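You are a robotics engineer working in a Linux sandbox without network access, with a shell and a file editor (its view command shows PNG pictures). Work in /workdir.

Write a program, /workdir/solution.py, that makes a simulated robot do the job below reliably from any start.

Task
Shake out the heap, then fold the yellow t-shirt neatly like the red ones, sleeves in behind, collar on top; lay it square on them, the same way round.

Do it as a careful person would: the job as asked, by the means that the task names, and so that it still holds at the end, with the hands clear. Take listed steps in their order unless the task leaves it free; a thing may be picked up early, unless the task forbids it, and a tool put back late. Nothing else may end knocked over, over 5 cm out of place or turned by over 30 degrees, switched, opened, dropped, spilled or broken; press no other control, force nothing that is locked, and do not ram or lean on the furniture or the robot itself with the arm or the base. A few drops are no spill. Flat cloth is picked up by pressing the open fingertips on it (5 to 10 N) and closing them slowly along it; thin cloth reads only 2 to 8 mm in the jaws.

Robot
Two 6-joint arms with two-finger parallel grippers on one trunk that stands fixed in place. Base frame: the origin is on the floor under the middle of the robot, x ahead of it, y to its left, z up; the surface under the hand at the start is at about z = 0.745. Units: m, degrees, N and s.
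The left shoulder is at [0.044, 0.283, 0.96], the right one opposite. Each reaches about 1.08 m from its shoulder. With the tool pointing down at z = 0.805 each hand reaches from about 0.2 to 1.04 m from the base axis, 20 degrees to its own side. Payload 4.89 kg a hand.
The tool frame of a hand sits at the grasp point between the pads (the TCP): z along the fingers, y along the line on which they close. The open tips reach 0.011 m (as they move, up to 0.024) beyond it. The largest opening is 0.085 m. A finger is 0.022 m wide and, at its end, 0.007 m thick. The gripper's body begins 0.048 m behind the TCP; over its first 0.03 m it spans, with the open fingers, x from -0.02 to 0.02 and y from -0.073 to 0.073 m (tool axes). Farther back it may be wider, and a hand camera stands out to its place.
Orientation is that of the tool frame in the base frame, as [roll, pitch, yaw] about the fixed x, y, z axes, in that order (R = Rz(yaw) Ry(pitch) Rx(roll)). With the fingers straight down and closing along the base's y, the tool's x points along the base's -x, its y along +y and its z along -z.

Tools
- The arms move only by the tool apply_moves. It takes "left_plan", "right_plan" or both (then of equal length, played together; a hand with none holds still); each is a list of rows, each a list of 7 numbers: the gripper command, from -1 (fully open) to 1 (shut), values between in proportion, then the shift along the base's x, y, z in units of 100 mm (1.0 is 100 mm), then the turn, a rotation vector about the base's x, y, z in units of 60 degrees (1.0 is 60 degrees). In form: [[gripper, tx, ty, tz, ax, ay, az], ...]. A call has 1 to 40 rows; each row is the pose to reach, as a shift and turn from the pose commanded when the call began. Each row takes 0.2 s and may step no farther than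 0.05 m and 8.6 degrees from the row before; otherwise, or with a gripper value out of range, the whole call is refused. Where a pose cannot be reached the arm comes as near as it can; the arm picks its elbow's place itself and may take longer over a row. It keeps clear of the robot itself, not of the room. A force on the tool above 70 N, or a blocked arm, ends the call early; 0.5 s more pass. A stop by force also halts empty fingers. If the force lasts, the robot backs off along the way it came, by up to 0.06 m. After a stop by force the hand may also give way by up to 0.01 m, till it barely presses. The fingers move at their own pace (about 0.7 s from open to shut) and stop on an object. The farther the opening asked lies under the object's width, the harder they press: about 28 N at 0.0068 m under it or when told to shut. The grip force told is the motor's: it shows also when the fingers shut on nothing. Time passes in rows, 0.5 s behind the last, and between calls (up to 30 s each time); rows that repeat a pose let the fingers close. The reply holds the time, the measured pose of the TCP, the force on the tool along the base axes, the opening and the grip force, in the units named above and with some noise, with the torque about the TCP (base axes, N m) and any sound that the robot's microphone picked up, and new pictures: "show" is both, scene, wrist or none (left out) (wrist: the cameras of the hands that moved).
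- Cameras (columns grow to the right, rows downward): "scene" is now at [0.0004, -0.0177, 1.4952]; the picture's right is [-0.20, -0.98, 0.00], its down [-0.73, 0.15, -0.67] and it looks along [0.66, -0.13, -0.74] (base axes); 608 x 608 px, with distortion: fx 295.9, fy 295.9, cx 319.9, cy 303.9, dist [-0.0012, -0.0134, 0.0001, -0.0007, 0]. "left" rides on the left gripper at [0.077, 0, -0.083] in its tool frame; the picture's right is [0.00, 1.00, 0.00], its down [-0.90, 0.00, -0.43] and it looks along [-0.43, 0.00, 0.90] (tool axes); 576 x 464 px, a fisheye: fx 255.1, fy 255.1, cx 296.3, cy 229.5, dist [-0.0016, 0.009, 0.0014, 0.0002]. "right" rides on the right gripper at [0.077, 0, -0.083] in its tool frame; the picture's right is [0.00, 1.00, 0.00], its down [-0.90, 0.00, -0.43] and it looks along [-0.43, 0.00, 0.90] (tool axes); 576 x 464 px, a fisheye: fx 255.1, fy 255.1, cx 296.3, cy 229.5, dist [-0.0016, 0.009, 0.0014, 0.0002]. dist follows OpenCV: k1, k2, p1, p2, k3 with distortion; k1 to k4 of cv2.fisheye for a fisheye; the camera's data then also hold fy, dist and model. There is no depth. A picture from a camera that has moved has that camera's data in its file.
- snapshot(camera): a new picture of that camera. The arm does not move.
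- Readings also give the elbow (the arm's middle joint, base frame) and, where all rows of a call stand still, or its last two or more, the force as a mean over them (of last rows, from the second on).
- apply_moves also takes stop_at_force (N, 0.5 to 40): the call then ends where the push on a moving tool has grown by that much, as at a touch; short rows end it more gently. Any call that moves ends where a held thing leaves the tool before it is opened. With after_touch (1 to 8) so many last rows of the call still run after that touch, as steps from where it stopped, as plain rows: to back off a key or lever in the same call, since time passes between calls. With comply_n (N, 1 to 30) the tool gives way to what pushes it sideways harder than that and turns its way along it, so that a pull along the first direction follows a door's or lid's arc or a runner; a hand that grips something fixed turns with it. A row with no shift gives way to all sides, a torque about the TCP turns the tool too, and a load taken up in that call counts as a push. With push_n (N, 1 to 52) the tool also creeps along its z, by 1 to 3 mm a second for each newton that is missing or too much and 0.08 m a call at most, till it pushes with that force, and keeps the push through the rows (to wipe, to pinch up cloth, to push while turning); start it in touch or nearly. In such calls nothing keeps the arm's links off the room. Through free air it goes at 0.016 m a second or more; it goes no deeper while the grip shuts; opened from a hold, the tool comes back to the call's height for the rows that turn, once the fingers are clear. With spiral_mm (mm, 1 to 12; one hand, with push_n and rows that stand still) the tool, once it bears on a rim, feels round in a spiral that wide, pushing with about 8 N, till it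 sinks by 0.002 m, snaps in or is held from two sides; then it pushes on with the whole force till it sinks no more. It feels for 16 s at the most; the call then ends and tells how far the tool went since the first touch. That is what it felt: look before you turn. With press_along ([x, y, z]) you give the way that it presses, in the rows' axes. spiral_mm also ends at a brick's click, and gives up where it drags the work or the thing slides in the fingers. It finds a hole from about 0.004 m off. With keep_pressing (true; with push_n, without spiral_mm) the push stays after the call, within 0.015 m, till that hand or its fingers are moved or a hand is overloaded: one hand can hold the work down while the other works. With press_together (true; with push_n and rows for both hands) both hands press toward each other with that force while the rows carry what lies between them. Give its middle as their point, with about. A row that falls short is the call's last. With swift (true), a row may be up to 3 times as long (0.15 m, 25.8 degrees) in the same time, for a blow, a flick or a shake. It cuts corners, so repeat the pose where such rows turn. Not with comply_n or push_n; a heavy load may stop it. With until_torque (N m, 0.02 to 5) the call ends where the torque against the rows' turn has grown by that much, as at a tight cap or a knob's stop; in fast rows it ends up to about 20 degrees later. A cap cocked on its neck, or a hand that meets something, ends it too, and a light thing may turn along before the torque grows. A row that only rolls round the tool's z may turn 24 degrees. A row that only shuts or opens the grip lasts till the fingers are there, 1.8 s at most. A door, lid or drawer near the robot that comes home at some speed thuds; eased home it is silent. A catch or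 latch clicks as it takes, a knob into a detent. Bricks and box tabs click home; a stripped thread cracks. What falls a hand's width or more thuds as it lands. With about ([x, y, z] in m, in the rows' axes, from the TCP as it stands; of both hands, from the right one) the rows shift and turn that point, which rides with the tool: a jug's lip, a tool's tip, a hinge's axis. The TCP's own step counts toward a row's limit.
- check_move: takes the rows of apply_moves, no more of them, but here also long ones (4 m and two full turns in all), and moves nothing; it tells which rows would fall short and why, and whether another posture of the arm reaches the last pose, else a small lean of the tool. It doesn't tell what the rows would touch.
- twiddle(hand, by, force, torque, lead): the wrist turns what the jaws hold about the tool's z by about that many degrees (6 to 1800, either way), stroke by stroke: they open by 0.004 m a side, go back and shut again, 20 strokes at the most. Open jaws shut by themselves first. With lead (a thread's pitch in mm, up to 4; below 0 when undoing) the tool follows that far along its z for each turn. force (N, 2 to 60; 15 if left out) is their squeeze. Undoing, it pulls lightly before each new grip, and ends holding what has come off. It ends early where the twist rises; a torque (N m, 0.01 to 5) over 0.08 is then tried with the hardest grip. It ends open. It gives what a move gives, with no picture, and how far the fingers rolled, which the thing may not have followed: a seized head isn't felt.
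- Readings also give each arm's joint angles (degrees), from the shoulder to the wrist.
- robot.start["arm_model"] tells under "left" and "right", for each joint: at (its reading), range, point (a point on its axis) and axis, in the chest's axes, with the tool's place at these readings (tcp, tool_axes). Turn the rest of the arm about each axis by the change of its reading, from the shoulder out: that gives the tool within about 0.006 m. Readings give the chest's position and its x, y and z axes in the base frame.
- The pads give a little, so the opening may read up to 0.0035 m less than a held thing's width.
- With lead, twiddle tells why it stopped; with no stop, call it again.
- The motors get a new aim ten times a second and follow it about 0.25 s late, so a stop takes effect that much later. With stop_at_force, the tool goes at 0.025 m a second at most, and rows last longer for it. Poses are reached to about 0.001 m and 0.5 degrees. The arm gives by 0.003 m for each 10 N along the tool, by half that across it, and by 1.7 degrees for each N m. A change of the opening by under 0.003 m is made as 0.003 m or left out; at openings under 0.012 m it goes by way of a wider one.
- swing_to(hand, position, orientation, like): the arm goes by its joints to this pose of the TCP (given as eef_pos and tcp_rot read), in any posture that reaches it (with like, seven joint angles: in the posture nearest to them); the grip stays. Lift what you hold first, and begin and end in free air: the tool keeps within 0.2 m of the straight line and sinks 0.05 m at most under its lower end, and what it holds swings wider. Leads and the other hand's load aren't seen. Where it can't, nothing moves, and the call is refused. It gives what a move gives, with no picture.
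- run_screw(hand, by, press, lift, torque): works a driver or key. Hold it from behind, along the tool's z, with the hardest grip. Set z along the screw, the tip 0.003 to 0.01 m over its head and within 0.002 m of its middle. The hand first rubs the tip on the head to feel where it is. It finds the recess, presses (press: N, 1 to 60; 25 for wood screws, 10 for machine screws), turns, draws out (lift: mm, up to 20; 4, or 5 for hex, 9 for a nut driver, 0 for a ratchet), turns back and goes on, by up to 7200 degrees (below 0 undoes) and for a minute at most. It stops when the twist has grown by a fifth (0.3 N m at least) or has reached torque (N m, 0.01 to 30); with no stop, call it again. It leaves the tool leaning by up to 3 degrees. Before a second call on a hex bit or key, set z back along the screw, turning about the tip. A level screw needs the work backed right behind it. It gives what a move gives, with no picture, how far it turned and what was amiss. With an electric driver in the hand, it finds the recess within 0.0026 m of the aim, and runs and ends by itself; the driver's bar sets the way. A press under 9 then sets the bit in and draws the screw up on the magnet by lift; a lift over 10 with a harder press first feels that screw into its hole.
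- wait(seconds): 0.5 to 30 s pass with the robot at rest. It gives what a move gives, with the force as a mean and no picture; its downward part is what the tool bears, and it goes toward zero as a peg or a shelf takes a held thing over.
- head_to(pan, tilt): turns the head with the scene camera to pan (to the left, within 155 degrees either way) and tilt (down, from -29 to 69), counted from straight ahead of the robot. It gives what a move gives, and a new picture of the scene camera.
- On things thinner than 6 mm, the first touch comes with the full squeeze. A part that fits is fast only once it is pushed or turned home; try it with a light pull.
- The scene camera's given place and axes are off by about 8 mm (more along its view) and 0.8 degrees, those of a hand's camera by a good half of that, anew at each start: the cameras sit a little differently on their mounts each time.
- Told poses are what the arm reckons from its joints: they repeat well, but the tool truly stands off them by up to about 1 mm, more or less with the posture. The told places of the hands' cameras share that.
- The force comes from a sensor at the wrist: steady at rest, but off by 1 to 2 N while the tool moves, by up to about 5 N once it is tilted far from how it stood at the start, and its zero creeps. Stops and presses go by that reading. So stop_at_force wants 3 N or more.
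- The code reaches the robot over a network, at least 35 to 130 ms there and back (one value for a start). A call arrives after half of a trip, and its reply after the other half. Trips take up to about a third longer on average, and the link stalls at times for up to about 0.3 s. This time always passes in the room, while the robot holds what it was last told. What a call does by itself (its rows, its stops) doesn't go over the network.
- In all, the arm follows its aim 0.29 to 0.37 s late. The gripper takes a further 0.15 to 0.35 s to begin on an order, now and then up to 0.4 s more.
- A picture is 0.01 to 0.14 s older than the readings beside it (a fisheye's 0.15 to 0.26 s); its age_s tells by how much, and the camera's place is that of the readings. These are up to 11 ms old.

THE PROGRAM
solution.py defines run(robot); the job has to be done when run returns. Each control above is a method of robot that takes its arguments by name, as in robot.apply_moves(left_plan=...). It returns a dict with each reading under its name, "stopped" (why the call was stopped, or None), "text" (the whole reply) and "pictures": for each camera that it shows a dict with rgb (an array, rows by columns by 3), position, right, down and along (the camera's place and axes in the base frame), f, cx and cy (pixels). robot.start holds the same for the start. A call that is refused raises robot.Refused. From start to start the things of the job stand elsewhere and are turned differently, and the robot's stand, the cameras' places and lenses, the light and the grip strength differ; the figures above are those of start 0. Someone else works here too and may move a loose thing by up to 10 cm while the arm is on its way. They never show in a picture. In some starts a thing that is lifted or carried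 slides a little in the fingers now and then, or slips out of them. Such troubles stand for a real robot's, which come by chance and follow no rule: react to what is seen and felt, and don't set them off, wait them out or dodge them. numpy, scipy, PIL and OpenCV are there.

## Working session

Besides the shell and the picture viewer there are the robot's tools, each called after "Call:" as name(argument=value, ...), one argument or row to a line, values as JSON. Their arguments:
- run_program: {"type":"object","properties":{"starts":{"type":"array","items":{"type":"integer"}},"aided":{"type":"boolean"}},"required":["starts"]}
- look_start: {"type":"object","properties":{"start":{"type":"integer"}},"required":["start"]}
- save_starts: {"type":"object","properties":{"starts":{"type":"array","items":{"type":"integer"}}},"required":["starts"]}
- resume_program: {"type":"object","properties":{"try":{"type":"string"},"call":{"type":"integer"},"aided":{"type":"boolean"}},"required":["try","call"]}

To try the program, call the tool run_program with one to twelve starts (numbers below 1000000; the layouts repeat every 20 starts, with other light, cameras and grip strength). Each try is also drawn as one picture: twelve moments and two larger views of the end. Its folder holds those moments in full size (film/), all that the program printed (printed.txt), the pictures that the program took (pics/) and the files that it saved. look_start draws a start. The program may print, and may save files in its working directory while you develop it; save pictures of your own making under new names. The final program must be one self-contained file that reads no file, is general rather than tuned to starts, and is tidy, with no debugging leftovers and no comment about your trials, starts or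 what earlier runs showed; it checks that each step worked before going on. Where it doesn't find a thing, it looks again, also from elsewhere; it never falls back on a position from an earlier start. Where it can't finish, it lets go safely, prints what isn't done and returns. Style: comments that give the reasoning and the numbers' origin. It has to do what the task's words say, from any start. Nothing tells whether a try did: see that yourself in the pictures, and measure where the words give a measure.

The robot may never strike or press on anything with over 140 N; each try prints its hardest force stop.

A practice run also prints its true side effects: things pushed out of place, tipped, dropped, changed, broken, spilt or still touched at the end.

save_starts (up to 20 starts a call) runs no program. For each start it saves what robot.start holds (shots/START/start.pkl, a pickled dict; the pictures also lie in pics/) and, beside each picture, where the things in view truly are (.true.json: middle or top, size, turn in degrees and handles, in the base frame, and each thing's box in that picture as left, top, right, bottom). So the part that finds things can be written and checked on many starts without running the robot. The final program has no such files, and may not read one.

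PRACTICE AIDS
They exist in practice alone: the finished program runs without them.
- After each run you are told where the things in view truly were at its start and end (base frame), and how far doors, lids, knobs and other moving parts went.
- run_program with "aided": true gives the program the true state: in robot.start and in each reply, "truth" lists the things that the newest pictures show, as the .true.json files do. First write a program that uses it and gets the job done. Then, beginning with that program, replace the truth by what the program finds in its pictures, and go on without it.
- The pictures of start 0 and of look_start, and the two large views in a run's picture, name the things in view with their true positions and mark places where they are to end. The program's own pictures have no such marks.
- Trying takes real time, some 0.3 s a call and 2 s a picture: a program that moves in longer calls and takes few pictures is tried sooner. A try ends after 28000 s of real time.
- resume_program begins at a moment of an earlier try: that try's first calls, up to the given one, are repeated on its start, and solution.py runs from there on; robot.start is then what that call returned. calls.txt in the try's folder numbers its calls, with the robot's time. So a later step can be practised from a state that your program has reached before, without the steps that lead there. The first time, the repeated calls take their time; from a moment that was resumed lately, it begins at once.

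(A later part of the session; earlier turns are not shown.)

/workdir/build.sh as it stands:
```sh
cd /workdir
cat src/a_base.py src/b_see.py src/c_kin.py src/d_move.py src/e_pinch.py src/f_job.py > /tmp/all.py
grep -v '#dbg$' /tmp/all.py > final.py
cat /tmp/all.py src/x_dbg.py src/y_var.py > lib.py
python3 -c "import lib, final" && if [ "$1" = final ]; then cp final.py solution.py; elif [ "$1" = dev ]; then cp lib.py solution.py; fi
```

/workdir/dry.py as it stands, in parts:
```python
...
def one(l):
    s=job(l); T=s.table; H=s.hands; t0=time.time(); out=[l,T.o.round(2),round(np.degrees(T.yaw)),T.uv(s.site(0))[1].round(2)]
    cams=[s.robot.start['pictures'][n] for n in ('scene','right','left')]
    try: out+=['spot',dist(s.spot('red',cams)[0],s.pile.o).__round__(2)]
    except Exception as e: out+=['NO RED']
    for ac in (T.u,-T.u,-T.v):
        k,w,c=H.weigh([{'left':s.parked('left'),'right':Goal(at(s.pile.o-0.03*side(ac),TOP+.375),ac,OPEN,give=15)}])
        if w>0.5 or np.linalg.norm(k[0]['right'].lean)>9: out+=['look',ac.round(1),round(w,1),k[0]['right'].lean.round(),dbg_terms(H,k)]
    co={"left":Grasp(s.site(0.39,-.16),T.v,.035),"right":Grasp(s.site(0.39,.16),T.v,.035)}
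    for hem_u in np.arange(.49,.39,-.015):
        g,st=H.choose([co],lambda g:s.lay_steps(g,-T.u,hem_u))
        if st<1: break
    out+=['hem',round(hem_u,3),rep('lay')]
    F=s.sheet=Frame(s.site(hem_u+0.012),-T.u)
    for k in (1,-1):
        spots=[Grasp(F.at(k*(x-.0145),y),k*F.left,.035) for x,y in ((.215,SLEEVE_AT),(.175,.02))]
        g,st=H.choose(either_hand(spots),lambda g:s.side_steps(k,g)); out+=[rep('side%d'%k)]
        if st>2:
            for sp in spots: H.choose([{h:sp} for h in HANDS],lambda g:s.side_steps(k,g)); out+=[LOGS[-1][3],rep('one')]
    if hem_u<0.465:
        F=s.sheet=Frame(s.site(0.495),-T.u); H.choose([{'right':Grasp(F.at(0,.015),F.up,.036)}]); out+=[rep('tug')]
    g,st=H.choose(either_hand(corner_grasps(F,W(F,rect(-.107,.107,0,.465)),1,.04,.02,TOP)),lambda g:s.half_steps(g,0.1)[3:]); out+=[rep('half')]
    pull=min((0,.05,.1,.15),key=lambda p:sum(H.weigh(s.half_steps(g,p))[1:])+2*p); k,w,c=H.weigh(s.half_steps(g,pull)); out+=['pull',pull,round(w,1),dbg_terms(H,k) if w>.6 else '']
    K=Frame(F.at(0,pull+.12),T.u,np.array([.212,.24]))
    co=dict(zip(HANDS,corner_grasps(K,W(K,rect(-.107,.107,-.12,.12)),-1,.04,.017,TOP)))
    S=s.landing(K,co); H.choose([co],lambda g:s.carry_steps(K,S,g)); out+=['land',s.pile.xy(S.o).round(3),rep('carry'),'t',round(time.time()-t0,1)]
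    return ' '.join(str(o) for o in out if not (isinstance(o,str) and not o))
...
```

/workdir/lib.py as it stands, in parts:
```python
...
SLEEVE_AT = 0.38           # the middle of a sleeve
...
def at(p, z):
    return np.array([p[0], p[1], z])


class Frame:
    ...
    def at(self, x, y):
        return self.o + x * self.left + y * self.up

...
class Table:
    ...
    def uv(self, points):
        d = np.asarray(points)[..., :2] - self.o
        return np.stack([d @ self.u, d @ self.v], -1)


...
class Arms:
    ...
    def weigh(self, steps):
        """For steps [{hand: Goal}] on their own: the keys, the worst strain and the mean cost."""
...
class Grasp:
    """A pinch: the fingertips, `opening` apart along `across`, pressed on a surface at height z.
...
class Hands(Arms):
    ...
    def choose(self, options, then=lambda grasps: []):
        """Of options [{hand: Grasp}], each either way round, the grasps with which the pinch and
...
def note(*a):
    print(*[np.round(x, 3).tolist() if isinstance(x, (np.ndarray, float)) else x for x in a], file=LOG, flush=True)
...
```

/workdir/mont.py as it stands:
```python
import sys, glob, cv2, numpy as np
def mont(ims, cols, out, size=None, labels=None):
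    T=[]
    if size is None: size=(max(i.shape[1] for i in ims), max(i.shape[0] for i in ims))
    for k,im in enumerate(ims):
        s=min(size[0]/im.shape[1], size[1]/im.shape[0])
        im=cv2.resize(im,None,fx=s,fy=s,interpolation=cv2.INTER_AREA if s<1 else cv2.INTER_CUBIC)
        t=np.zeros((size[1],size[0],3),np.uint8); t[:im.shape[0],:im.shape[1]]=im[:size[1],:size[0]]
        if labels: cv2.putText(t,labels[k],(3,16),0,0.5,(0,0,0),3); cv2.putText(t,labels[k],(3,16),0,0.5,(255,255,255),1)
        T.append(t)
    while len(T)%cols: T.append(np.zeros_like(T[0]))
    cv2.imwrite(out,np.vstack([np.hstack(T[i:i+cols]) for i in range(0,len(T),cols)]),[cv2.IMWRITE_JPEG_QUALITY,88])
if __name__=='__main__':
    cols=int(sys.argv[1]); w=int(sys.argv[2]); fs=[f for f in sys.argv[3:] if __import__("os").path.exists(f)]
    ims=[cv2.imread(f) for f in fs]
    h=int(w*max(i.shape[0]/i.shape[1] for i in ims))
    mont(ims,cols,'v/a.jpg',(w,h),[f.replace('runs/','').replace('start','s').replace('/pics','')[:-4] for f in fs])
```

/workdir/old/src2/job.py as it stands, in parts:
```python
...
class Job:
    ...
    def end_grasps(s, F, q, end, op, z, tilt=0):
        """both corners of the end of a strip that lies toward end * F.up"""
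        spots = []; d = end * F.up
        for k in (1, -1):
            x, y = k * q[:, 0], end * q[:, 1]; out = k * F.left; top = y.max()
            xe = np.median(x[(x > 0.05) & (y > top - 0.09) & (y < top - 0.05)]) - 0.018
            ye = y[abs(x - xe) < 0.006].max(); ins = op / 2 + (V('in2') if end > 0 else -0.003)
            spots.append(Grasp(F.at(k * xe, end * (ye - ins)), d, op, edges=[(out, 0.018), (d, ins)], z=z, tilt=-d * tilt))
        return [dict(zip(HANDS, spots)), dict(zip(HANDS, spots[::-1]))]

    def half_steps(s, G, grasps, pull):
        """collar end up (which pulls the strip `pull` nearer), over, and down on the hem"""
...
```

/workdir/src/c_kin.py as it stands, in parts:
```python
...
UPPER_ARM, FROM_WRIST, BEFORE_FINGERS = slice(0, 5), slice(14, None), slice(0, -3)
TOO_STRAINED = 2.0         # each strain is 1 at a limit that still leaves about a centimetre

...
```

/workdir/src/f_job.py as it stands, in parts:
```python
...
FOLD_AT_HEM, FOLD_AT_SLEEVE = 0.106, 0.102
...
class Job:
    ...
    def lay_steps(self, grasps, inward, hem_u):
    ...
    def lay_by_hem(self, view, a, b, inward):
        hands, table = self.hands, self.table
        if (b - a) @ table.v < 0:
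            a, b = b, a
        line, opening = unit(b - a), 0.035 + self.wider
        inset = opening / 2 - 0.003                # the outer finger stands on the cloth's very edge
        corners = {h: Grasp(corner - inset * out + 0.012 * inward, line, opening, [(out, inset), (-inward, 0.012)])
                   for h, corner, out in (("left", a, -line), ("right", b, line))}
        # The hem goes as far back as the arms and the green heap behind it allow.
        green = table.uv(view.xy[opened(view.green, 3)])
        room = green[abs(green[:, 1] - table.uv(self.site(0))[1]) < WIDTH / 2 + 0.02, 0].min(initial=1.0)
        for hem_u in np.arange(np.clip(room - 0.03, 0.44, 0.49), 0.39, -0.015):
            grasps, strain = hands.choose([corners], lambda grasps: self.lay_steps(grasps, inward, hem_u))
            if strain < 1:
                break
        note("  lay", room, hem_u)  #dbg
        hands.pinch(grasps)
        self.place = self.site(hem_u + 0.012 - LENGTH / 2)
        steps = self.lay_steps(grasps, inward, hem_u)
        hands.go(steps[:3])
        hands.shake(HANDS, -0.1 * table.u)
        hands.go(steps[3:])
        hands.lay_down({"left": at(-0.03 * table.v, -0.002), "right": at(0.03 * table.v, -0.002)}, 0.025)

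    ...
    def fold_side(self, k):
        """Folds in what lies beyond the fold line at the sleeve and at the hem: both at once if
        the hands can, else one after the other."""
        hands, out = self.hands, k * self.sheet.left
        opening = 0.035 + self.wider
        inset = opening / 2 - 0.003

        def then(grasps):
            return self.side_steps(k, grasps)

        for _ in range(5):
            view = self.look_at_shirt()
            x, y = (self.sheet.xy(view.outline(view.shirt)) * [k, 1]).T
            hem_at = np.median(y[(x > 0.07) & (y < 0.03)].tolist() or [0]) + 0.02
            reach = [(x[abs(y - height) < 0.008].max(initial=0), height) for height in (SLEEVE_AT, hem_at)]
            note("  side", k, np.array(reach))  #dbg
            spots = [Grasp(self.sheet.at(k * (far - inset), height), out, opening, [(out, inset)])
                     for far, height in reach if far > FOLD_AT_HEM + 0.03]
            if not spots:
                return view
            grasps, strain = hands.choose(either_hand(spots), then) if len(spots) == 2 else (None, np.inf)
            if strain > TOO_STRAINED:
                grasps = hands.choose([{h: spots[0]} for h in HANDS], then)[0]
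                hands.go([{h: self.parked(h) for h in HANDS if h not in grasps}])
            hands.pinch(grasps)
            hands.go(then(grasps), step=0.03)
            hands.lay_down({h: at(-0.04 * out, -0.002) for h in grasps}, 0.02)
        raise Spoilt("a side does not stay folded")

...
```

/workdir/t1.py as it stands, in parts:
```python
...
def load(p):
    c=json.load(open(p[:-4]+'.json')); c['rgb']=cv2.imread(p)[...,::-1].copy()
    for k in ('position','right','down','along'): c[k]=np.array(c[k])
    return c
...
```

```bash
cd /workdir && python3 - <<'EOF'
p='src/f_job.py'; s=open(p).read()
s=s.replace('''            grasps, strain = hands.choose([corners], lambda grasps: self.lay_steps(grasps, inward, hem_u))
            if strain < 1:
                break
''','''            grasps = hands.choose([corners], lambda grasps: self.lay_steps(grasps, inward, hem_u))[0]
            if hands.weigh(self.lay_steps(grasps, inward, hem_u)[-1:])[1] < 0.8:
                break
''')
s=s.replace('''            reach = [(x[abs(y - height) < 0.008].max(initial=0), height) for height in (SLEEVE_AT, hem_at)]
            note("  side", k, np.array(reach))  #dbg
            spots = [Grasp(self.sheet.at(k * (far - inset), height), out, opening, [(out, inset)])
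                     for far, height in reach if far > FOLD_AT_HEM + 0.03]
''','''            spots = []
            for height in (SLEEVE_AT, hem_at):
                far = x[abs(y - height) < 0.008].max(initial=0)
                note("  side", k, height, far)  #dbg
                # A sleeve that hangs over the table's edge is taken where it still lies on the top.
                over = max(0, 0.008 - self.table.uv(self.sheet.at(k * far, height))[1])
                if far > FOLD_AT_HEM + 0.03:
                    spots.append(Grasp(self.sheet.at(k * (far - over - inset), height), out, opening, [] if over else [(out, inset)]))
''')
open(p,'w').write(s)
p='src/c_kin.py'; s=open(p).read()
s=s.replace("TOO_STRAINED = 2.0 ","TOO_STRAINED = 1.5 ")
open(p,'w').write(s)
p='dry.py'; s=open(p).read()
s=s.replace("if st<1: break","if H.weigh(s.lay_steps(g,-T.u,hem_u)[-1:])[1]<0.8: break").replace("if st>2","if st>1.5")
open(p,'w').write(s)
EOF
sh build.sh dev; OMP_NUM_THREADS=1 python3 dry.py 9
```

```text
9 [ 0.44 -0.18] 0 0.23 spot 0.01 hem 0.43 lay 1.1 {'lspan': (0.9, 1)} side1 25.0 {'lspan': (25.0, 1)} ['right'] ['right'] pull 0.1 0.1 land [0.277 0.069] t 19.3
```

Call:
run_program(
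  starts=[21,23,28,29,30,32,36,35,25,26,27,31],
  aided=true,
)

```text
start 21: the program ran to its end; ended at 81 s after 31 calls; force stops 0; side effects: none; picture: runs/016_start21/film.png
truly, at the start (base frame, m): yellow t-shirt middle [0.79, 0.119, 0.777], its own corners (two of the hem, then the upper outer ends) [[0.768, 0.176, 0.746], [0.817, 0.126, 0.746], [0.784, 0.012, 0.749], [0.756, 0.09, 0.746]], the middle of its top edge [0.758, 0.103, 0.804], 18% lying open
truly, at the end (base frame, m): yellow t-shirt middle [0.984, 0.011, 0.777], its own corners (two of the hem, then the upper outer ends) [[0.899, 0.131, 0.747], [1.072, -0.12, 0.746], [1.125, -0.174, 0.746], [0.843, 0.221, 0.746]], the middle of its top edge [0.941, -0.016, 0.755], 22% lying open; folded red t-shirt middle [0.676, -0.451, 0.776], turned -103.0 degrees; folded red t-shirt middle [0.685, -0.453, 0.755], turned -105.0 degrees
truly, parts that move: white mailer left inner wall turns from 90 (shut) to 0 (open) degrees: 0 at the start, 0 to 0 on the way, 0 at the end
shake_out: an arm fell short of its pose
While putting the shirt down: an arm fell short of its pose
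shake_out: the cloth lies out of reach
Not done: shake_out, lay_flat, fold_right_side, fold_left_side, fold_in_half, carry, square_up

start 23: the program ran to its end; ended at 110 s after 43 calls; force stops 0; side effects: none; picture: runs/016_start23/film.png
truly, at the start (base frame, m): yellow t-shirt middle [0.736, -0.113, 0.777], its own corners (two of the hem, then the upper outer ends) [[0.697, -0.067, 0.746], [0.759, -0.098, 0.746], [0.766, -0.216, 0.749], [0.713, -0.152, 0.746]], the middle of its top edge [0.711, -0.139, 0.804], 18% lying open; switch base leaflet middle [1.029, 0.312, 1.213], turned -90.0 degrees; folded red t-shirt middle [0.628, -0.582, 0.776], turned -62.0 degrees; folded red t-shirt middle [0.635, -0.573, 0.755], turned -64.0 degrees
truly, at the end (base frame, m): yellow t-shirt middle [0.715, -0.147, 0.75], its own corners (two of the hem, then the upper outer ends) [[0.962, 0.022, 0.762], [0.974, -0.305, 0.75], [0.624, -0.353, 0.75], [0.617, 0.01, 0.746]], the middle of its top edge [0.494, -0.151, 0.747], 91% lying open; green shorts middle [1.054, -0.082, 0.775], its own corners (two of the hem, then the upper outer ends) [[1.088, -0.116, 0.746], [1.125, -0.019, 0.747], [0.942, -0.001, 0.747], [1.01, -0.139, 0.747]], the middle of its top edge [0.956, -0.157, 0.746], 22% lying open; folded red t-shirt middle [0.628, -0.582, 0.776], turned -62.0 degrees; folded red t-shirt middle [0.635, -0.573, 0.755], turned -64.0 degrees
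truly, parts that move: white mailer left inner wall turns from 90 (shut) to 0 (open) degrees: 0 at the start, 0 to 0 on the way, 0 at the end
lay_flat: stopped in row 3 (left hand): the arm was blocked (hand on something outside); the commanded pose is now the measured one
While letting go: stopped in row 3 (left hand): the arm was blocked (hand on something outside); the commanded pose is now the measured one
lay_flat: stopped in row 3 (left hand): the arm was blocked (hand on something outside); the commanded pose is now the measured one
While letting go: stopped in row 2 (left hand): the arm was blocked (hand on something outside); the commanded pose is now the measured one
Not done: lay_flat, fold_right_side, fold_left_side, fold_in_half, carry, square_up

start 28: the program ran to its end; ended at 90 s after 35 calls; force stops 0; side effects: none; picture: runs/016_start28/film.png
truly, at the start (base frame, m): yellow t-shirt middle [0.538, 0.04, 0.777], its own corners (two of the hem, then the upper outer ends) [[0.513, 0.096, 0.746], [0.563, 0.048, 0.746], [0.536, -0.067, 0.749], [0.504, 0.009, 0.746]], the middle of its top edge [0.506, 0.023, 0.804], 18% lying open; switch base leaflet middle [0.829, 0.412, 1.213], turned -90.0 degrees; folded red t-shirt middle [0.455, -0.507, 0.776], turned -75.0 degrees; folded red t-shirt middle [0.465, -0.494, 0.755], turned -78.0 degrees
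truly, at the end (base frame, m): yellow t-shirt middle [0.425, -0.079, 0.753], its own corners (two of the hem, then the upper outer ends) [[0.655, 0.066, 0.747], [0.598, -0.256, 0.755], [0.379, -0.304, 0.752], [0.333, 0.188, 0.755]], the middle of its top edge [0.399, -0.062, 0.747], 67% lying open; folded red t-shirt middle [0.455, -0.507, 0.776], turned -75.0 degrees; folded red t-shirt middle [0.465, -0.494, 0.755], turned -78.0 degrees; green shorts middle [0.851, 0.014, 0.776], its own corners (two of the hem, then the upper outer ends) [[0.888, -0.017, 0.746], [0.925, 0.08, 0.747], [0.734, 0.08, 0.747], [0.809, -0.039, 0.747]], the middle of its top edge [0.75, -0.072, 0.746], 22% lying open
truly, parts that move: white mailer left inner wall turns from 90 (shut) to 0 (open) degrees: 0 at the start, 0 to 0 on the way, 0 at the end
lay_flat: stopped in row 12 (left hand): the arm was blocked (forearm on something outside); the commanded pose is now the measured one
lay_flat: stopped in row 12 (left hand): the arm was blocked (forearm on something outside); the commanded pose is now the measured one
Not done: lay_flat, fold_right_side, fold_left_side, fold_in_half, carry, square_up

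start 29: the program ran to its end; ended at 95 s after 34 calls; force stops 0; side effects: none; picture: runs/016_start29/film.png
truly, at the start (base frame, m): yellow t-shirt middle [0.771, -0.343, 0.777], its own corners (two of the hem, then the upper outer ends) [[0.77, -0.282, 0.746], [0.799, -0.345, 0.746], [0.729, -0.441, 0.749], [0.729, -0.358, 0.746]], the middle of its top edge [0.735, -0.347, 0.804], 18% lying open
truly, at the end (base frame, m): yellow t-shirt middle [0.792, -0.414, 0.77], its own corners (two of the hem, then the upper outer ends) [[0.748, -0.366, 0.75], [0.853, -0.461, 0.774], [0.65, -0.409, 0.754], [0.833, -0.341, 0.749]], the middle of its top edge [0.791, -0.323, 0.746], 20% lying open; folded red t-shirt middle [0.703, -0.851, 0.776], turned -62.0 degrees; folded red t-shirt middle [0.709, -0.842, 0.755], turned -64.0 degrees; switch base leaflet middle [1.079, 0.062, 1.213], turned -90.0 degrees
truly, parts that move: white mailer left inner wall turns from 90 (shut) to 0 (open) degrees: 0 at the start, 0 to 0 on the way, 0 at the end
shake_out: the cloth lies out of reach
shake_out: the cloth lies out of reach
Not done: shake_out, lay_flat, fold_right_side, fold_left_side, fold_in_half, carry, square_up

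start 30: the program ran to its end; ended at 113 s after 44 calls; force stops 0; side effects: none; picture: runs/016_start30/film.png
truly, at the start (base frame, m): yellow t-shirt middle [0.61, 0.264, 0.777], its own corners (two of the hem, then the upper outer ends) [[0.597, 0.324, 0.746], [0.637, 0.267, 0.746], [0.585, 0.16, 0.749], [0.57, 0.242, 0.746]], the middle of its top edge [0.575, 0.254, 0.804], 18% lying open; folded red t-shirt middle [0.428, -0.213, 0.776], turned -104.0 degrees; folded red t-shirt middle [0.438, -0.214, 0.755], turned -107.0 degrees
truly, at the end (base frame, m): yellow t-shirt middle [0.643, 0.175, 0.758], its own corners (two of the hem, then the upper outer ends) [[0.757, 0.31, 0.751], [0.736, -0.003, 0.755], [0.609, -0.047, 0.747], [0.582, 0.427, 0.743]], the middle of its top edge [0.639, 0.172, 0.759], 43% lying open; folded red t-shirt middle [0.428, -0.213, 0.776], turned -104.0 degrees; folded red t-shirt middle [0.438, -0.214, 0.755], turned -107.0 degrees; green shorts middle [0.901, 0.264, 0.776], its own corners (two of the hem, then the upper outer ends) [[0.938, 0.233, 0.746], [0.975, 0.33, 0.747], [0.784, 0.33, 0.747], [0.859, 0.211, 0.747]], the middle of its top edge [0.8, 0.178, 0.746], 22% lying open; switch base leaflet middle [0.879, 0.662, 1.213], turned -90.0 degrees
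truly, parts that move: white mailer left inner wall turns from 90 (shut) to 0 (open) degrees: 0 at the start, 0 to 0 on the way, 0 at the end
shake_out: stopped in row 1 (left hand): the arm was blocked (hand on something outside); the commanded pose is now the measured one
shake_out: stopped in row 1 (left hand): the arm was blocked (hand on something outside); the commanded pose is now the measured one
Not done: shake_out, lay_flat, fold_right_side, fold_left_side, fold_in_half, carry, square_up

start 32: the program ran to its end; ended at 247 s after 96 calls; force stops 0; side effects: none; picture: runs/016_start32/film.png
truly, at the start (base frame, m): yellow t-shirt middle [0.541, -0.096, 0.777], its own corners (two of the hem, then the upper outer ends) [[0.509, -0.043, 0.746], [0.565, -0.084, 0.746], [0.552, -0.202, 0.748], [0.511, -0.13, 0.746]], the middle of its top edge [0.511, -0.117, 0.804], 18% lying open; switch base leaflet middle [0.829, 0.312, 1.213], turned -90.0 degrees
truly, at the end (base frame, m): yellow t-shirt middle [0.394, -0.608, 0.799], its own corners (two of the hem, then the upper outer ends) [[0.521, -0.622, 0.798], [0.491, -0.691, 0.796], [0.379, -0.684, 0.795], [0.417, -0.54, 0.8]], the middle of its top edge [0.487, -0.649, 0.792], 30% lying open; folded red t-shirt middle [0.402, -0.609, 0.776], turned -110.0 degrees; folded red t-shirt middle [0.412, -0.607, 0.755], turned -112.0 degrees
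truly, parts that move: white mailer left inner wall turns from 90 (shut) to 0 (open) degrees: 0 at the start, 0 to 0 on the way, 0 at the end
The yellow shirt lies folded on the pile.

start 36: the program ran to its end; ended at 31 s after 9 calls; force stops 1, the hardest at 70 N; side effects: none; picture: runs/016_start36/film.png
truly, at the start (base frame, m): yellow t-shirt middle [0.75, 0.051, 0.777], its own corners (two of the hem, then the upper outer ends) [[0.695, 0.077, 0.746], [0.764, 0.075, 0.746], [0.819, -0.03, 0.749], [0.745, 0.006, 0.746]], the middle of its top edge [0.738, 0.018, 0.804], 18% lying open; switch base leaflet middle [0.648, 0.524, 1.213], turned -45.0 degrees
truly, at the end (base frame, m): yellow t-shirt middle [0.75, 0.051, 0.777], its own corners (two of the hem, then the upper outer ends) [[0.695, 0.077, 0.746], [0.764, 0.075, 0.746], [0.819, -0.03, 0.749], [0.745, 0.006, 0.746]], the middle of its top edge [0.738, 0.018, 0.804], 18% lying open; folded red t-shirt middle [0.968, -0.348, 0.776], turned -26.0 degrees; folded red t-shirt middle [0.965, -0.333, 0.755], turned -28.0 degrees; switch base leaflet middle [0.672, 0.541, 1.213], turned -35.0 degrees; green shorts middle [0.945, 0.258, 0.776], its own corners (two of the hem, then the upper outer ends) [[0.993, 0.263, 0.746], [0.951, 0.357, 0.747], [0.816, 0.222, 0.747], [0.954, 0.191, 0.747]], the middle of its top edge [0.935, 0.126, 0.746], 22% lying open
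shake_out: the cloth lies out of reach
shake_out: stopped in row 19 (left hand): the force on the tool passed its limit at 70 N (the readings are from after the stop); the commanded pose is now the measured one
Not done: shake_out, lay_flat, fold_right_side, fold_left_side, fold_in_half, carry, square_up

start 35: the program ran to its end; ended at 109 s after 38 calls; force stops 0; side effects: none; picture: runs/016_start35/film.png
truly, at the start (base frame, m): yellow t-shirt middle [0.744, -0.054, 0.777], its own corners (two of the hem, then the upper outer ends) [[0.708, -0.004, 0.746], [0.767, -0.041, 0.746], [0.763, -0.159, 0.749], [0.717, -0.091, 0.746]], the middle of its top edge [0.716, -0.077, 0.804], 18% lying open
truly, at the end (base frame, m): yellow t-shirt middle [0.608, -0.2, 0.757], its own corners (two of the hem, then the upper outer ends) [[0.821, -0.073, 0.747], [0.779, -0.338, 0.747], [0.553, -0.426, 0.746], [0.572, 0.071, 0.761]], the middle of its top edge [0.534, -0.183, 0.747], 57% lying open; folded red t-shirt middle [0.687, -0.619, 0.776], turned -105.0 degrees; folded red t-shirt middle [0.697, -0.62, 0.755], turned -107.0 degrees
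truly, parts that move: white mailer left inner wall turns from 90 (shut) to 0 (open) degrees: 0 at the start, 0 to 0 on the way, 0 at the end
lay_flat: the cloth slipped out of the fingers
lay_flat: the hem does not show
Not done: lay_flat, fold_right_side, fold_left_side, fold_in_half, carry, square_up

start 25: the program ran to its end; ended at 224 s after 86 calls; force stops 0; side effects: none; picture: runs/016_start25/film.png
truly, at the start (base frame, m): yellow t-shirt middle [0.602, 0.034, 0.777], its own corners (two of the hem, then the upper outer ends) [[0.575, 0.089, 0.746], [0.627, 0.044, 0.746], [0.605, -0.072, 0.748], [0.57, 0.003, 0.746]], the middle of its top edge [0.571, 0.016, 0.804], 18% lying open; folded red t-shirt middle [0.551, -0.432, 0.776], turned -72.0 degrees; folded red t-shirt middle [0.56, -0.419, 0.755], turned -74.0 degrees; switch base leaflet middle [0.929, 0.412, 1.213], turned -90.0 degrees
truly, at the end (base frame, m): yellow t-shirt middle [0.565, -0.427, 0.803], its own corners (two of the hem, then the upper outer ends) [[0.664, -0.375, 0.802], [0.674, -0.395, 0.779], [0.691, -0.461, 0.771], [0.54, -0.381, 0.802]], the middle of its top edge [0.654, -0.395, 0.824], 24% lying open; folded red t-shirt middle [0.551, -0.432, 0.776], turned -72.0 degrees; folded red t-shirt middle [0.56, -0.419, 0.755], turned -74.0 degrees
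truly, parts that move: white mailer left inner wall turns from 90 (shut) to 0 (open) degrees: 0 at the start, 0 to 0 on the way, 0 at the end
The yellow shirt lies folded on the pile.

start 26: the program ran to its end; ended at 120 s after 49 calls; force stops 3, the hardest at 111 N; side effects: none; picture: runs/016_start26/film.png
truly, at the start (base frame, m): yellow t-shirt middle [0.724, 0.041, 0.777], its own corners (two of the hem, then the upper outer ends) [[0.718, 0.102, 0.746], [0.751, 0.041, 0.746], [0.688, -0.059, 0.748], [0.682, 0.023, 0.746]], the middle of its top edge [0.688, 0.035, 0.804], 18% lying open; folded red t-shirt middle [0.67, -0.473, 0.776], turned -77.0 degrees
truly, at the end (base frame, m): yellow t-shirt middle [0.828, -0.195, 0.762], its own corners (two of the hem, then the upper outer ends) [[0.84, -0.002, 0.749], [0.946, -0.281, 0.747], [0.884, -0.358, 0.759], [0.816, 0.032, 0.746]], the middle of its top edge [0.83, -0.231, 0.763], 31% lying open; folded red t-shirt middle [0.67, -0.473, 0.776], turned -77.0 degrees; folded red t-shirt middle [0.68, -0.46, 0.755], turned -79.0 degrees; switch base leaflet middle [1.029, 0.412, 1.213], turned -90.0 degrees; green shorts middle [1.051, 0.014, 0.776], its own corners (two of the hem, then the upper outer ends) [[1.088, -0.017, 0.746], [1.125, 0.08, 0.747], [0.934, 0.08, 0.747], [1.009, -0.039, 0.747]], the middle of its top edge [0.95, -0.072, 0.746], 23% lying open
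truly, parts that move: white mailer left inner wall turns from 90 (shut) to 0 (open) degrees: 0 at the start, 0 to 0 on the way, 0 at the end
shake_out: stopped in row 7 (left hand): the force on the tool passed its limit at 91 N (the readings are from after the stop); the commanded pose is now the measured one
shake_out: stopped in row 7 (left hand): the force on the tool passed its limit at 71 N (the readings are from after the stop); the commanded pose is now the measured one
While putting the shirt down: the cloth slipped out of the fingers
While letting go: an arm fell short of its pose
Not done: shake_out, lay_flat, fold_right_side, fold_left_side, fold_in_half, carry, square_up

start 27: the program ran to its end; ended at 93 s after 34 calls; force stops 0; side effects: none; picture: runs/016_start27/film.png
truly, at the start (base frame, m): yellow t-shirt middle [0.665, 0.096, 0.777], its own corners (two of the hem, then the upper outer ends) [[0.64, 0.151, 0.746], [0.691, 0.105, 0.746], [0.665, -0.011, 0.749], [0.632, 0.065, 0.746]], the middle of its top edge [0.634, 0.078, 0.804], 18% lying open; folded red t-shirt middle [0.611, -0.389, 0.776], turned -60.0 degrees; folded red t-shirt middle [0.617, -0.381, 0.755], turned -63.0 degrees
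truly, at the end (base frame, m): yellow t-shirt middle [0.61, -0.021, 0.753], its own corners (two of the hem, then the upper outer ends) [[0.835, 0.139, 0.747], [0.806, -0.201, 0.749], [0.552, -0.248, 0.754], [0.519, 0.242, 0.733]], the middle of its top edge [0.579, -0.011, 0.747], 69% lying open; folded red t-shirt middle [0.611, -0.389, 0.776], turned -60.0 degrees; green shorts middle [1.001, 0.064, 0.776], its own corners (two of the hem, then the upper outer ends) [[1.038, 0.033, 0.746], [1.075, 0.13, 0.747], [0.884, 0.13, 0.747], [0.959, 0.011, 0.747]], the middle of its top edge [0.9, -0.022, 0.746], 22% lying open; folded red t-shirt middle [0.617, -0.381, 0.755], turned -63.0 degrees; switch base leaflet middle [0.979, 0.462, 1.213], turned -90.0 degrees
truly, parts that move: white mailer left inner wall turns from 90 (shut) to 0 (open) degrees: 0 at the start, 0 to 0 on the way, 0 at the end
lay_flat: stopped in row 12 (left hand): the arm was blocked (forearm on something outside); the commanded pose is now the measured one
lay_flat: stopped in row 12 (left hand): the arm was blocked (forearm on something outside); the commanded pose is now the measured one
Not done: lay_flat, fold_right_side, fold_left_side, fold_in_half, carry, square_up

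start 31: the program ran to its end; ended at 752 s after 291 calls; force stops 0; side effects: none; picture: runs/016_start31/film.png
truly, at the start (base frame, m): yellow t-shirt middle [0.69, 0.034, 0.777], its own corners (two of the hem, then the upper outer ends) [[0.649, 0.079, 0.746], [0.712, 0.05, 0.746], [0.722, -0.068, 0.749], [0.668, -0.006, 0.746]], the middle of its top edge [0.665, 0.008, 0.804], 18% lying open; folded red t-shirt middle [0.59, -0.472, 0.776], turned -81.0 degrees
truly, at the end (base frame, m): yellow t-shirt middle [0.7, -0.045, 0.751], its own corners (two of the hem, then the upper outer ends) [[0.854, 0.105, 0.75], [0.891, -0.201, 0.746], [0.584, -0.25, 0.746], [0.639, 0.175, 0.754]], the middle of its top edge [0.488, -0.046, 0.747], 81% lying open; folded red t-shirt middle [0.59, -0.472, 0.776], turned -81.0 degrees; folded red t-shirt middle [0.602, -0.461, 0.755], turned -84.0 degrees; switch base leaflet middle [1.029, 0.412, 1.213], turned -90.0 degrees
truly, parts that move: white mailer left inner wall turns from 90 (shut) to 0 (open) degrees: 0 at the start, 0 to 0 on the way, 0 at the end
fold_in_half: the sides are not folded in straight
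lay_flat: the shirt has not come down flat
Not done: lay_flat, fold_right_side, fold_left_side, fold_in_half, carry, square_up
```

```bash
cd /workdir; for s in 21 23 28 29 30 32 36 35 25 26 27 31; do echo "== $s" $(python3 -c "
import pickle;L=pickle.load(open('layouts.pkl','rb'));L[16]=L[18];print(L[$s%20]['o'].round(3))"); grep -E "^table|^pile" runs/016_start$s/log.txt | cut -c1-130; done
```

```text
== 21 [0.448 0.218]
table [0.443, 0.219] 0.5
pile [0.679, -0.449] [0.972, -0.235] [0.216, 0.238] [0.008, -0.061]
pile [0.676, -0.455] [0.975, -0.224] [0.214, 0.238] [0.009, -0.062]
table [0.594, -0.037] 38.5 bias [-0.003, 0.001] pile [0.678, -0.452]
== 23 [0.397 0.068]
table [0.394, 0.071] 0.0
pile [0.619, -0.579] [0.905, 0.425] [0.211, 0.233] [0.005, -0.061]
pile [0.635, -0.589] [0.901, 0.434] [0.21, 0.231] [0.007, -0.059]
table [0.518, 0.079] -1.0 bias [-0.005, -0.008] pile [0.627, -0.584]
== 28 [0.194 0.168]
table [0.208, 0.171] 0.5
pile [0.456, -0.509] [0.978, 0.21] [0.21, 0.231] [0.007, -0.06]
pile [0.451, -0.506] [0.975, 0.222] [0.208, 0.23] [0.008, -0.059]
table [0.271, 0.172] -0.5 bias [0.001, 0.002] pile [0.453, -0.508]
== 29 [ 0.445 -0.178]
table [0.446, -0.176] 0.0
pile [0.706, -0.846] [0.9, 0.435] [0.214, 0.234] [0.006, -0.06]
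pile [0.702, -0.856] [0.9, 0.435] [0.212, 0.233] [0.007, -0.059]
table [0.5, -0.175] 0.5 bias [-0.005, 0.002] pile [0.704, -0.851]
== 30 [0.242 0.413]
table [0.247, 0.412] 0.5
pile [0.43, -0.223] [0.963, -0.269] [0.207, 0.229] [0.009, -0.059]
pile [0.421, -0.206] [0.957, -0.29] [0.207, 0.23] [0.008, -0.06]
table [0.427, 0.422] 0.5 bias [0.008, 0.004] pile [0.425, -0.214]
== 32 [0.188 0.064]
table [0.194, 0.076] -0.5
pile [0.402, -0.612] [0.936, -0.353] [0.215, 0.236] [0.007, -0.06]
pile [0.399, -0.61] [0.928, -0.373] [0.212, 0.235] [0.008, -0.061]
table [0.243, 0.071] 0.5 bias [0.001, 0.001] pile [0.4, -0.611]
pile [0.398, -0.611] [0.937, -0.349] [0.211, 0.235] [0.01, -0.059]
== 36 [ 0.372 -0.099]
table [0.372, -0.098] 45.0
pile [0.962, -0.348] [0.465, 0.885] [0.216, 0.237] [0.006, -0.06]
pile [0.971, -0.351] [0.474, 0.88] [0.215, 0.237] [0.007, -0.06]
table [0.945, 0.471] -46.0 bias [-0.001, -0.004] pile [0.966, -0.349]
== 35 [0.452 0.062]
table [0.451, 0.07] 0.5
pile [0.687, -0.623] [0.964, -0.267] [0.212, 0.234] [0.009, -0.059]
pile [0.688, -0.614] [0.965, -0.263] [0.212, 0.236] [0.01, -0.061]
table [0.442, 0.068] 1.0 bias [0.005, -0.0] pile [0.688, -0.618]
== 25 [0.305 0.162]
table [0.301, 0.175] 0.0
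pile [0.551, -0.425] [0.96, 0.278] [0.21, 0.232] [0.006, -0.061]
pile [0.551, -0.44] [0.964, 0.266] [0.21, 0.231] [0.007, -0.059]
table [0.34, 0.168] 0.5 bias [-0.007, 0.0] pile [0.551, -0.432]
pile [0.55, -0.435] [0.955, 0.297] [0.209, 0.231] [0.009, -0.058]
== 26 [0.392 0.168]
table [0.387, 0.17] 0.0
pile [0.672, -0.473] [0.985, 0.175] [0.213, 0.235] [0.006, -0.06]
pile [0.665, -0.476] [0.986, 0.165] [0.212, 0.232] [0.005, -0.06]
table [0.556, 0.175] -0.5 bias [-0.001, 0.003] pile [0.669, -0.475]
== 27 [0.348 0.213]
table [0.349, 0.219] 0.5
pile [0.607, -0.396] [0.893, 0.451] [0.211, 0.233] [0.007, -0.061]
pile [0.616, -0.382] [0.88, 0.474] [0.21, 0.232] [0.009, -0.059]
table [0.441, 0.22] 0.5 bias [0.007, -0.004] pile [0.611, -0.389]
== 31 [0.403 0.175]
table [0.386, 0.174] -0.5
pile [0.591, -0.462] [0.994, 0.113] [0.211, 0.233] [0.007, -0.06]
pile [0.588, -0.484] [0.994, 0.108] [0.21, 0.233] [0.007, -0.06]
table [0.454, 0.173] -0.5 bias [-0.011, 0.001] pile [0.59, -0.473]
```

```bash
cd /workdir && for s in 31 32 25; do echo "== $s"; grep -vE "^   mv|^TRUTH|^  aim|^table|^pile" runs/016_start$s/log.txt | cut -c1-150 | grep -v "choice 0.[0-4]"; done; ls runs/016_start31 | tr '\n' ' '
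```

```text
== 31
STEP survey 0.0
STEP shake_out 14.4
gap 0.445
gap 0.474
gap 0.52
gap 0.52
STEP lay_flat 185.4
  lay 0.458 0.44
flat [0.902, -0.058] [-0.999, -0.033] [0.351, 0.492] 0.173
STEP fold_right_side 223.0
  side 1 0.38 0.208
  side 1 0.021 0.175
  side 1 0.38 0.095
  side 1 0.022 0.102
refit [0.902, -0.069] [-1.0, -0.025] [0.27, 0.491]
STEP fold_left_side 248.8
  side -1 0.38 0.209
  side -1 0.017 0.173
  side -1 0.38 0.092
  side -1 0.011 0.107
STEP fold_in_half 271.6
strip [0.91, -0.053] [-0.998, -0.059] [0.185, 0.499] [0.186, 0.189, 0.192, 0.191, 0.187, 0.182, 0.179, 0.176] 0.097
SETBACK fold_in_half the sides are not folded in straight
STEP shake_out 274.9
gap 0.494
gap 0.381
gap 0.383
gap 0.45
gap 0.295
gap 0.293
gap 0.503
gap 0.441
STEP lay_flat 600.6
  lay 0.458 0.44
gap 0.499
gap 0.406
  lay 0.458 0.44
flat [0.911, -0.038] [-0.999, -0.043] [0.342, 0.446] 0.154
SETBACK lay_flat the shirt has not come down flat
== 32
STEP survey 0.0
STEP shake_out 15.3
gap 0.52
STEP lay_flat 74.3
  lay 0.47 0.44
flat [0.692, -0.152] [-0.999, -0.036] [0.357, 0.492] 0.174
STEP fold_right_side 103.5
  side 1 0.38 0.203
  side 1 0.024 0.173
  side 1 0.38 0.107
  side 1 0.018 0.111
refit [0.697, -0.165] [-1.0, -0.003] [0.286, 0.493]
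STEP fold_left_side 125.2
  side -1 0.38 0.213
  side -1 0.019 0.175
  side -1 0.38 0.099
  side -1 0.017 0.111
STEP fold_in_half 149.8
strip [0.7, -0.154] [-0.999, -0.035] [0.206, 0.491] [0.2, 0.214, 0.214, 0.208, 0.205, 0.201, 0.202, 0.2] 0.108
strip [0.746, -0.151] [-0.999, -0.043] [0.204, 0.498] [0.206, 0.208, 0.213, 0.208, 0.204, 0.199, 0.201, 0.2] 0.108
  pull 0
STEP carry 188.9
packet [0.613, -0.151] 23.047 [0.208, 0.237] out 0.003 fill 0.988 print [0.008, -0.057]
  landing [0.03, -0.0]
  choice 1.031 0.624 ['left', 'right'] {'lspan': (0.6, 5)}
   strain 0.713 10 {'lspan': (0.7, 8)}
STEP square_up 222.4
tracked [0.399, -0.609] [0.937, -0.349]
packet [0.41, -0.588] 1.525 [0.212, 0.242] out 0.004 fill 0.962 print [0.014, -0.065]
  off 0.027 [0.024, 0.003]
  tow [-0.023, -0.003] -1.525 -0.003 -0.002 0.028 [-0.013, -0.02]
tracked [0.399, -0.609] [0.937, -0.349]
packet [0.4, -0.609] -2.112 [0.227, 0.237] out 0.002 fill 0.96 print [0.003, -0.064]
  off 0.012 [0.0, 0.001]
packet [0.4, -0.609] -2.112 [0.227, 0.237] out 0.002 fill 0.96 print [0.003, -0.064]
== 25
STEP survey 0.0
STEP shake_out 13.6
gap 0.485
STEP lay_flat 71.2
  lay 0.472 0.442
flat [0.794, -0.059] [-0.999, -0.035] [0.351, 0.495] 0.174
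STEP fold_right_side 107.5
  side 1 0.38 0.206
  side 1 0.021 0.17
  side 1 0.38 0.102
  side 1 0.019 0.112
refit [0.795, -0.072] [-1.0, -0.01] [0.278, 0.49]
STEP fold_left_side 130.6
  side -1 0.38 0.217
  side -1 0.02 0.177
  side -1 0.38 0.095
  side -1 0.016 0.113
STEP fold_in_half 151.4
strip [0.801, -0.057] [-0.999, -0.048] [0.196, 0.493] [0.199, 0.2, 0.203, 0.202, 0.196, 0.191, 0.191, 0.19] 0.103
strip [0.845, -0.057] [-0.999, -0.049] [0.193, 0.495] [0.198, 0.198, 0.202, 0.199, 0.194, 0.189, 0.189, 0.189] 0.102
  pull 0
STEP carry 189.5
packet [0.716, -0.062] -13.127 [0.197, 0.231] out 0.003 fill 0.99 print [0.003, -0.051]
  landing [0.0, 0.0]
STEP square_up 218.2
tracked [0.552, -0.434] [0.955, 0.297]
packet [0.563, -0.435] -0.762 [0.186, 0.237] out 0.01 fill 0.901 print [0.012, -0.062]
  off 0.017 [-0.004, 0.011]
packet [0.563, -0.435] -0.762 [0.186, 0.237] out 0.01 fill 0.901 print [0.012, -0.062]
calls.txt d01_pile.png d02_pile.png d03_survey.png d04_shake_out.png d05_aim.png d06_left.png d07_aim.png d08_left.png d09_aim.png d10_shake_out.png d11_aim.png d12_left.png d13_aim.png d14_left.png d15_aim.png d16_shake_out.png d17_lay_flat.png d18_aim.png d19_aim.png d20_lay_flat.png d21_fold_right_side.png d22_aim.png d23_aim.png d24_fold_right_side.png d25_fold_left_side.png d26_aim.png d27_aim.png d28_fold_left_side.png d29_fold_in_half.png d30_shake_out.png d31_aim.png d32_left.png d33_aim.png d34_left.png d35_aim.png d36_shake_out.png d37_aim.png d38_left.png d39_aim.png d40_left.png d41_aim.png d42_shake_out.png d43_aim.png d44_left.png d45_aim.png d46_left.png d47_aim.png d48_shake_out.png d49_aim.png d50_left.png d51_aim.png d52_left.png d53_aim.png d54_lay_flat.png d55_aim.png d56_aim.png d57_lay_flat.png d58_aim.png d59_left.png d60_aim.png d61_left.png d62_aim.png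 d63_lay_flat.png d64_aim.png d65_aim.png d66_lay_flat.png d67_final.png film film.png log.txt pics printed.txt solution.py 
```

```bash
cd /workdir && python3 mont.py 8 200 $(ls runs/016_start31/d*.png | grep -v -E "aim|pile" | head -48)
```

```text
(no output)
```

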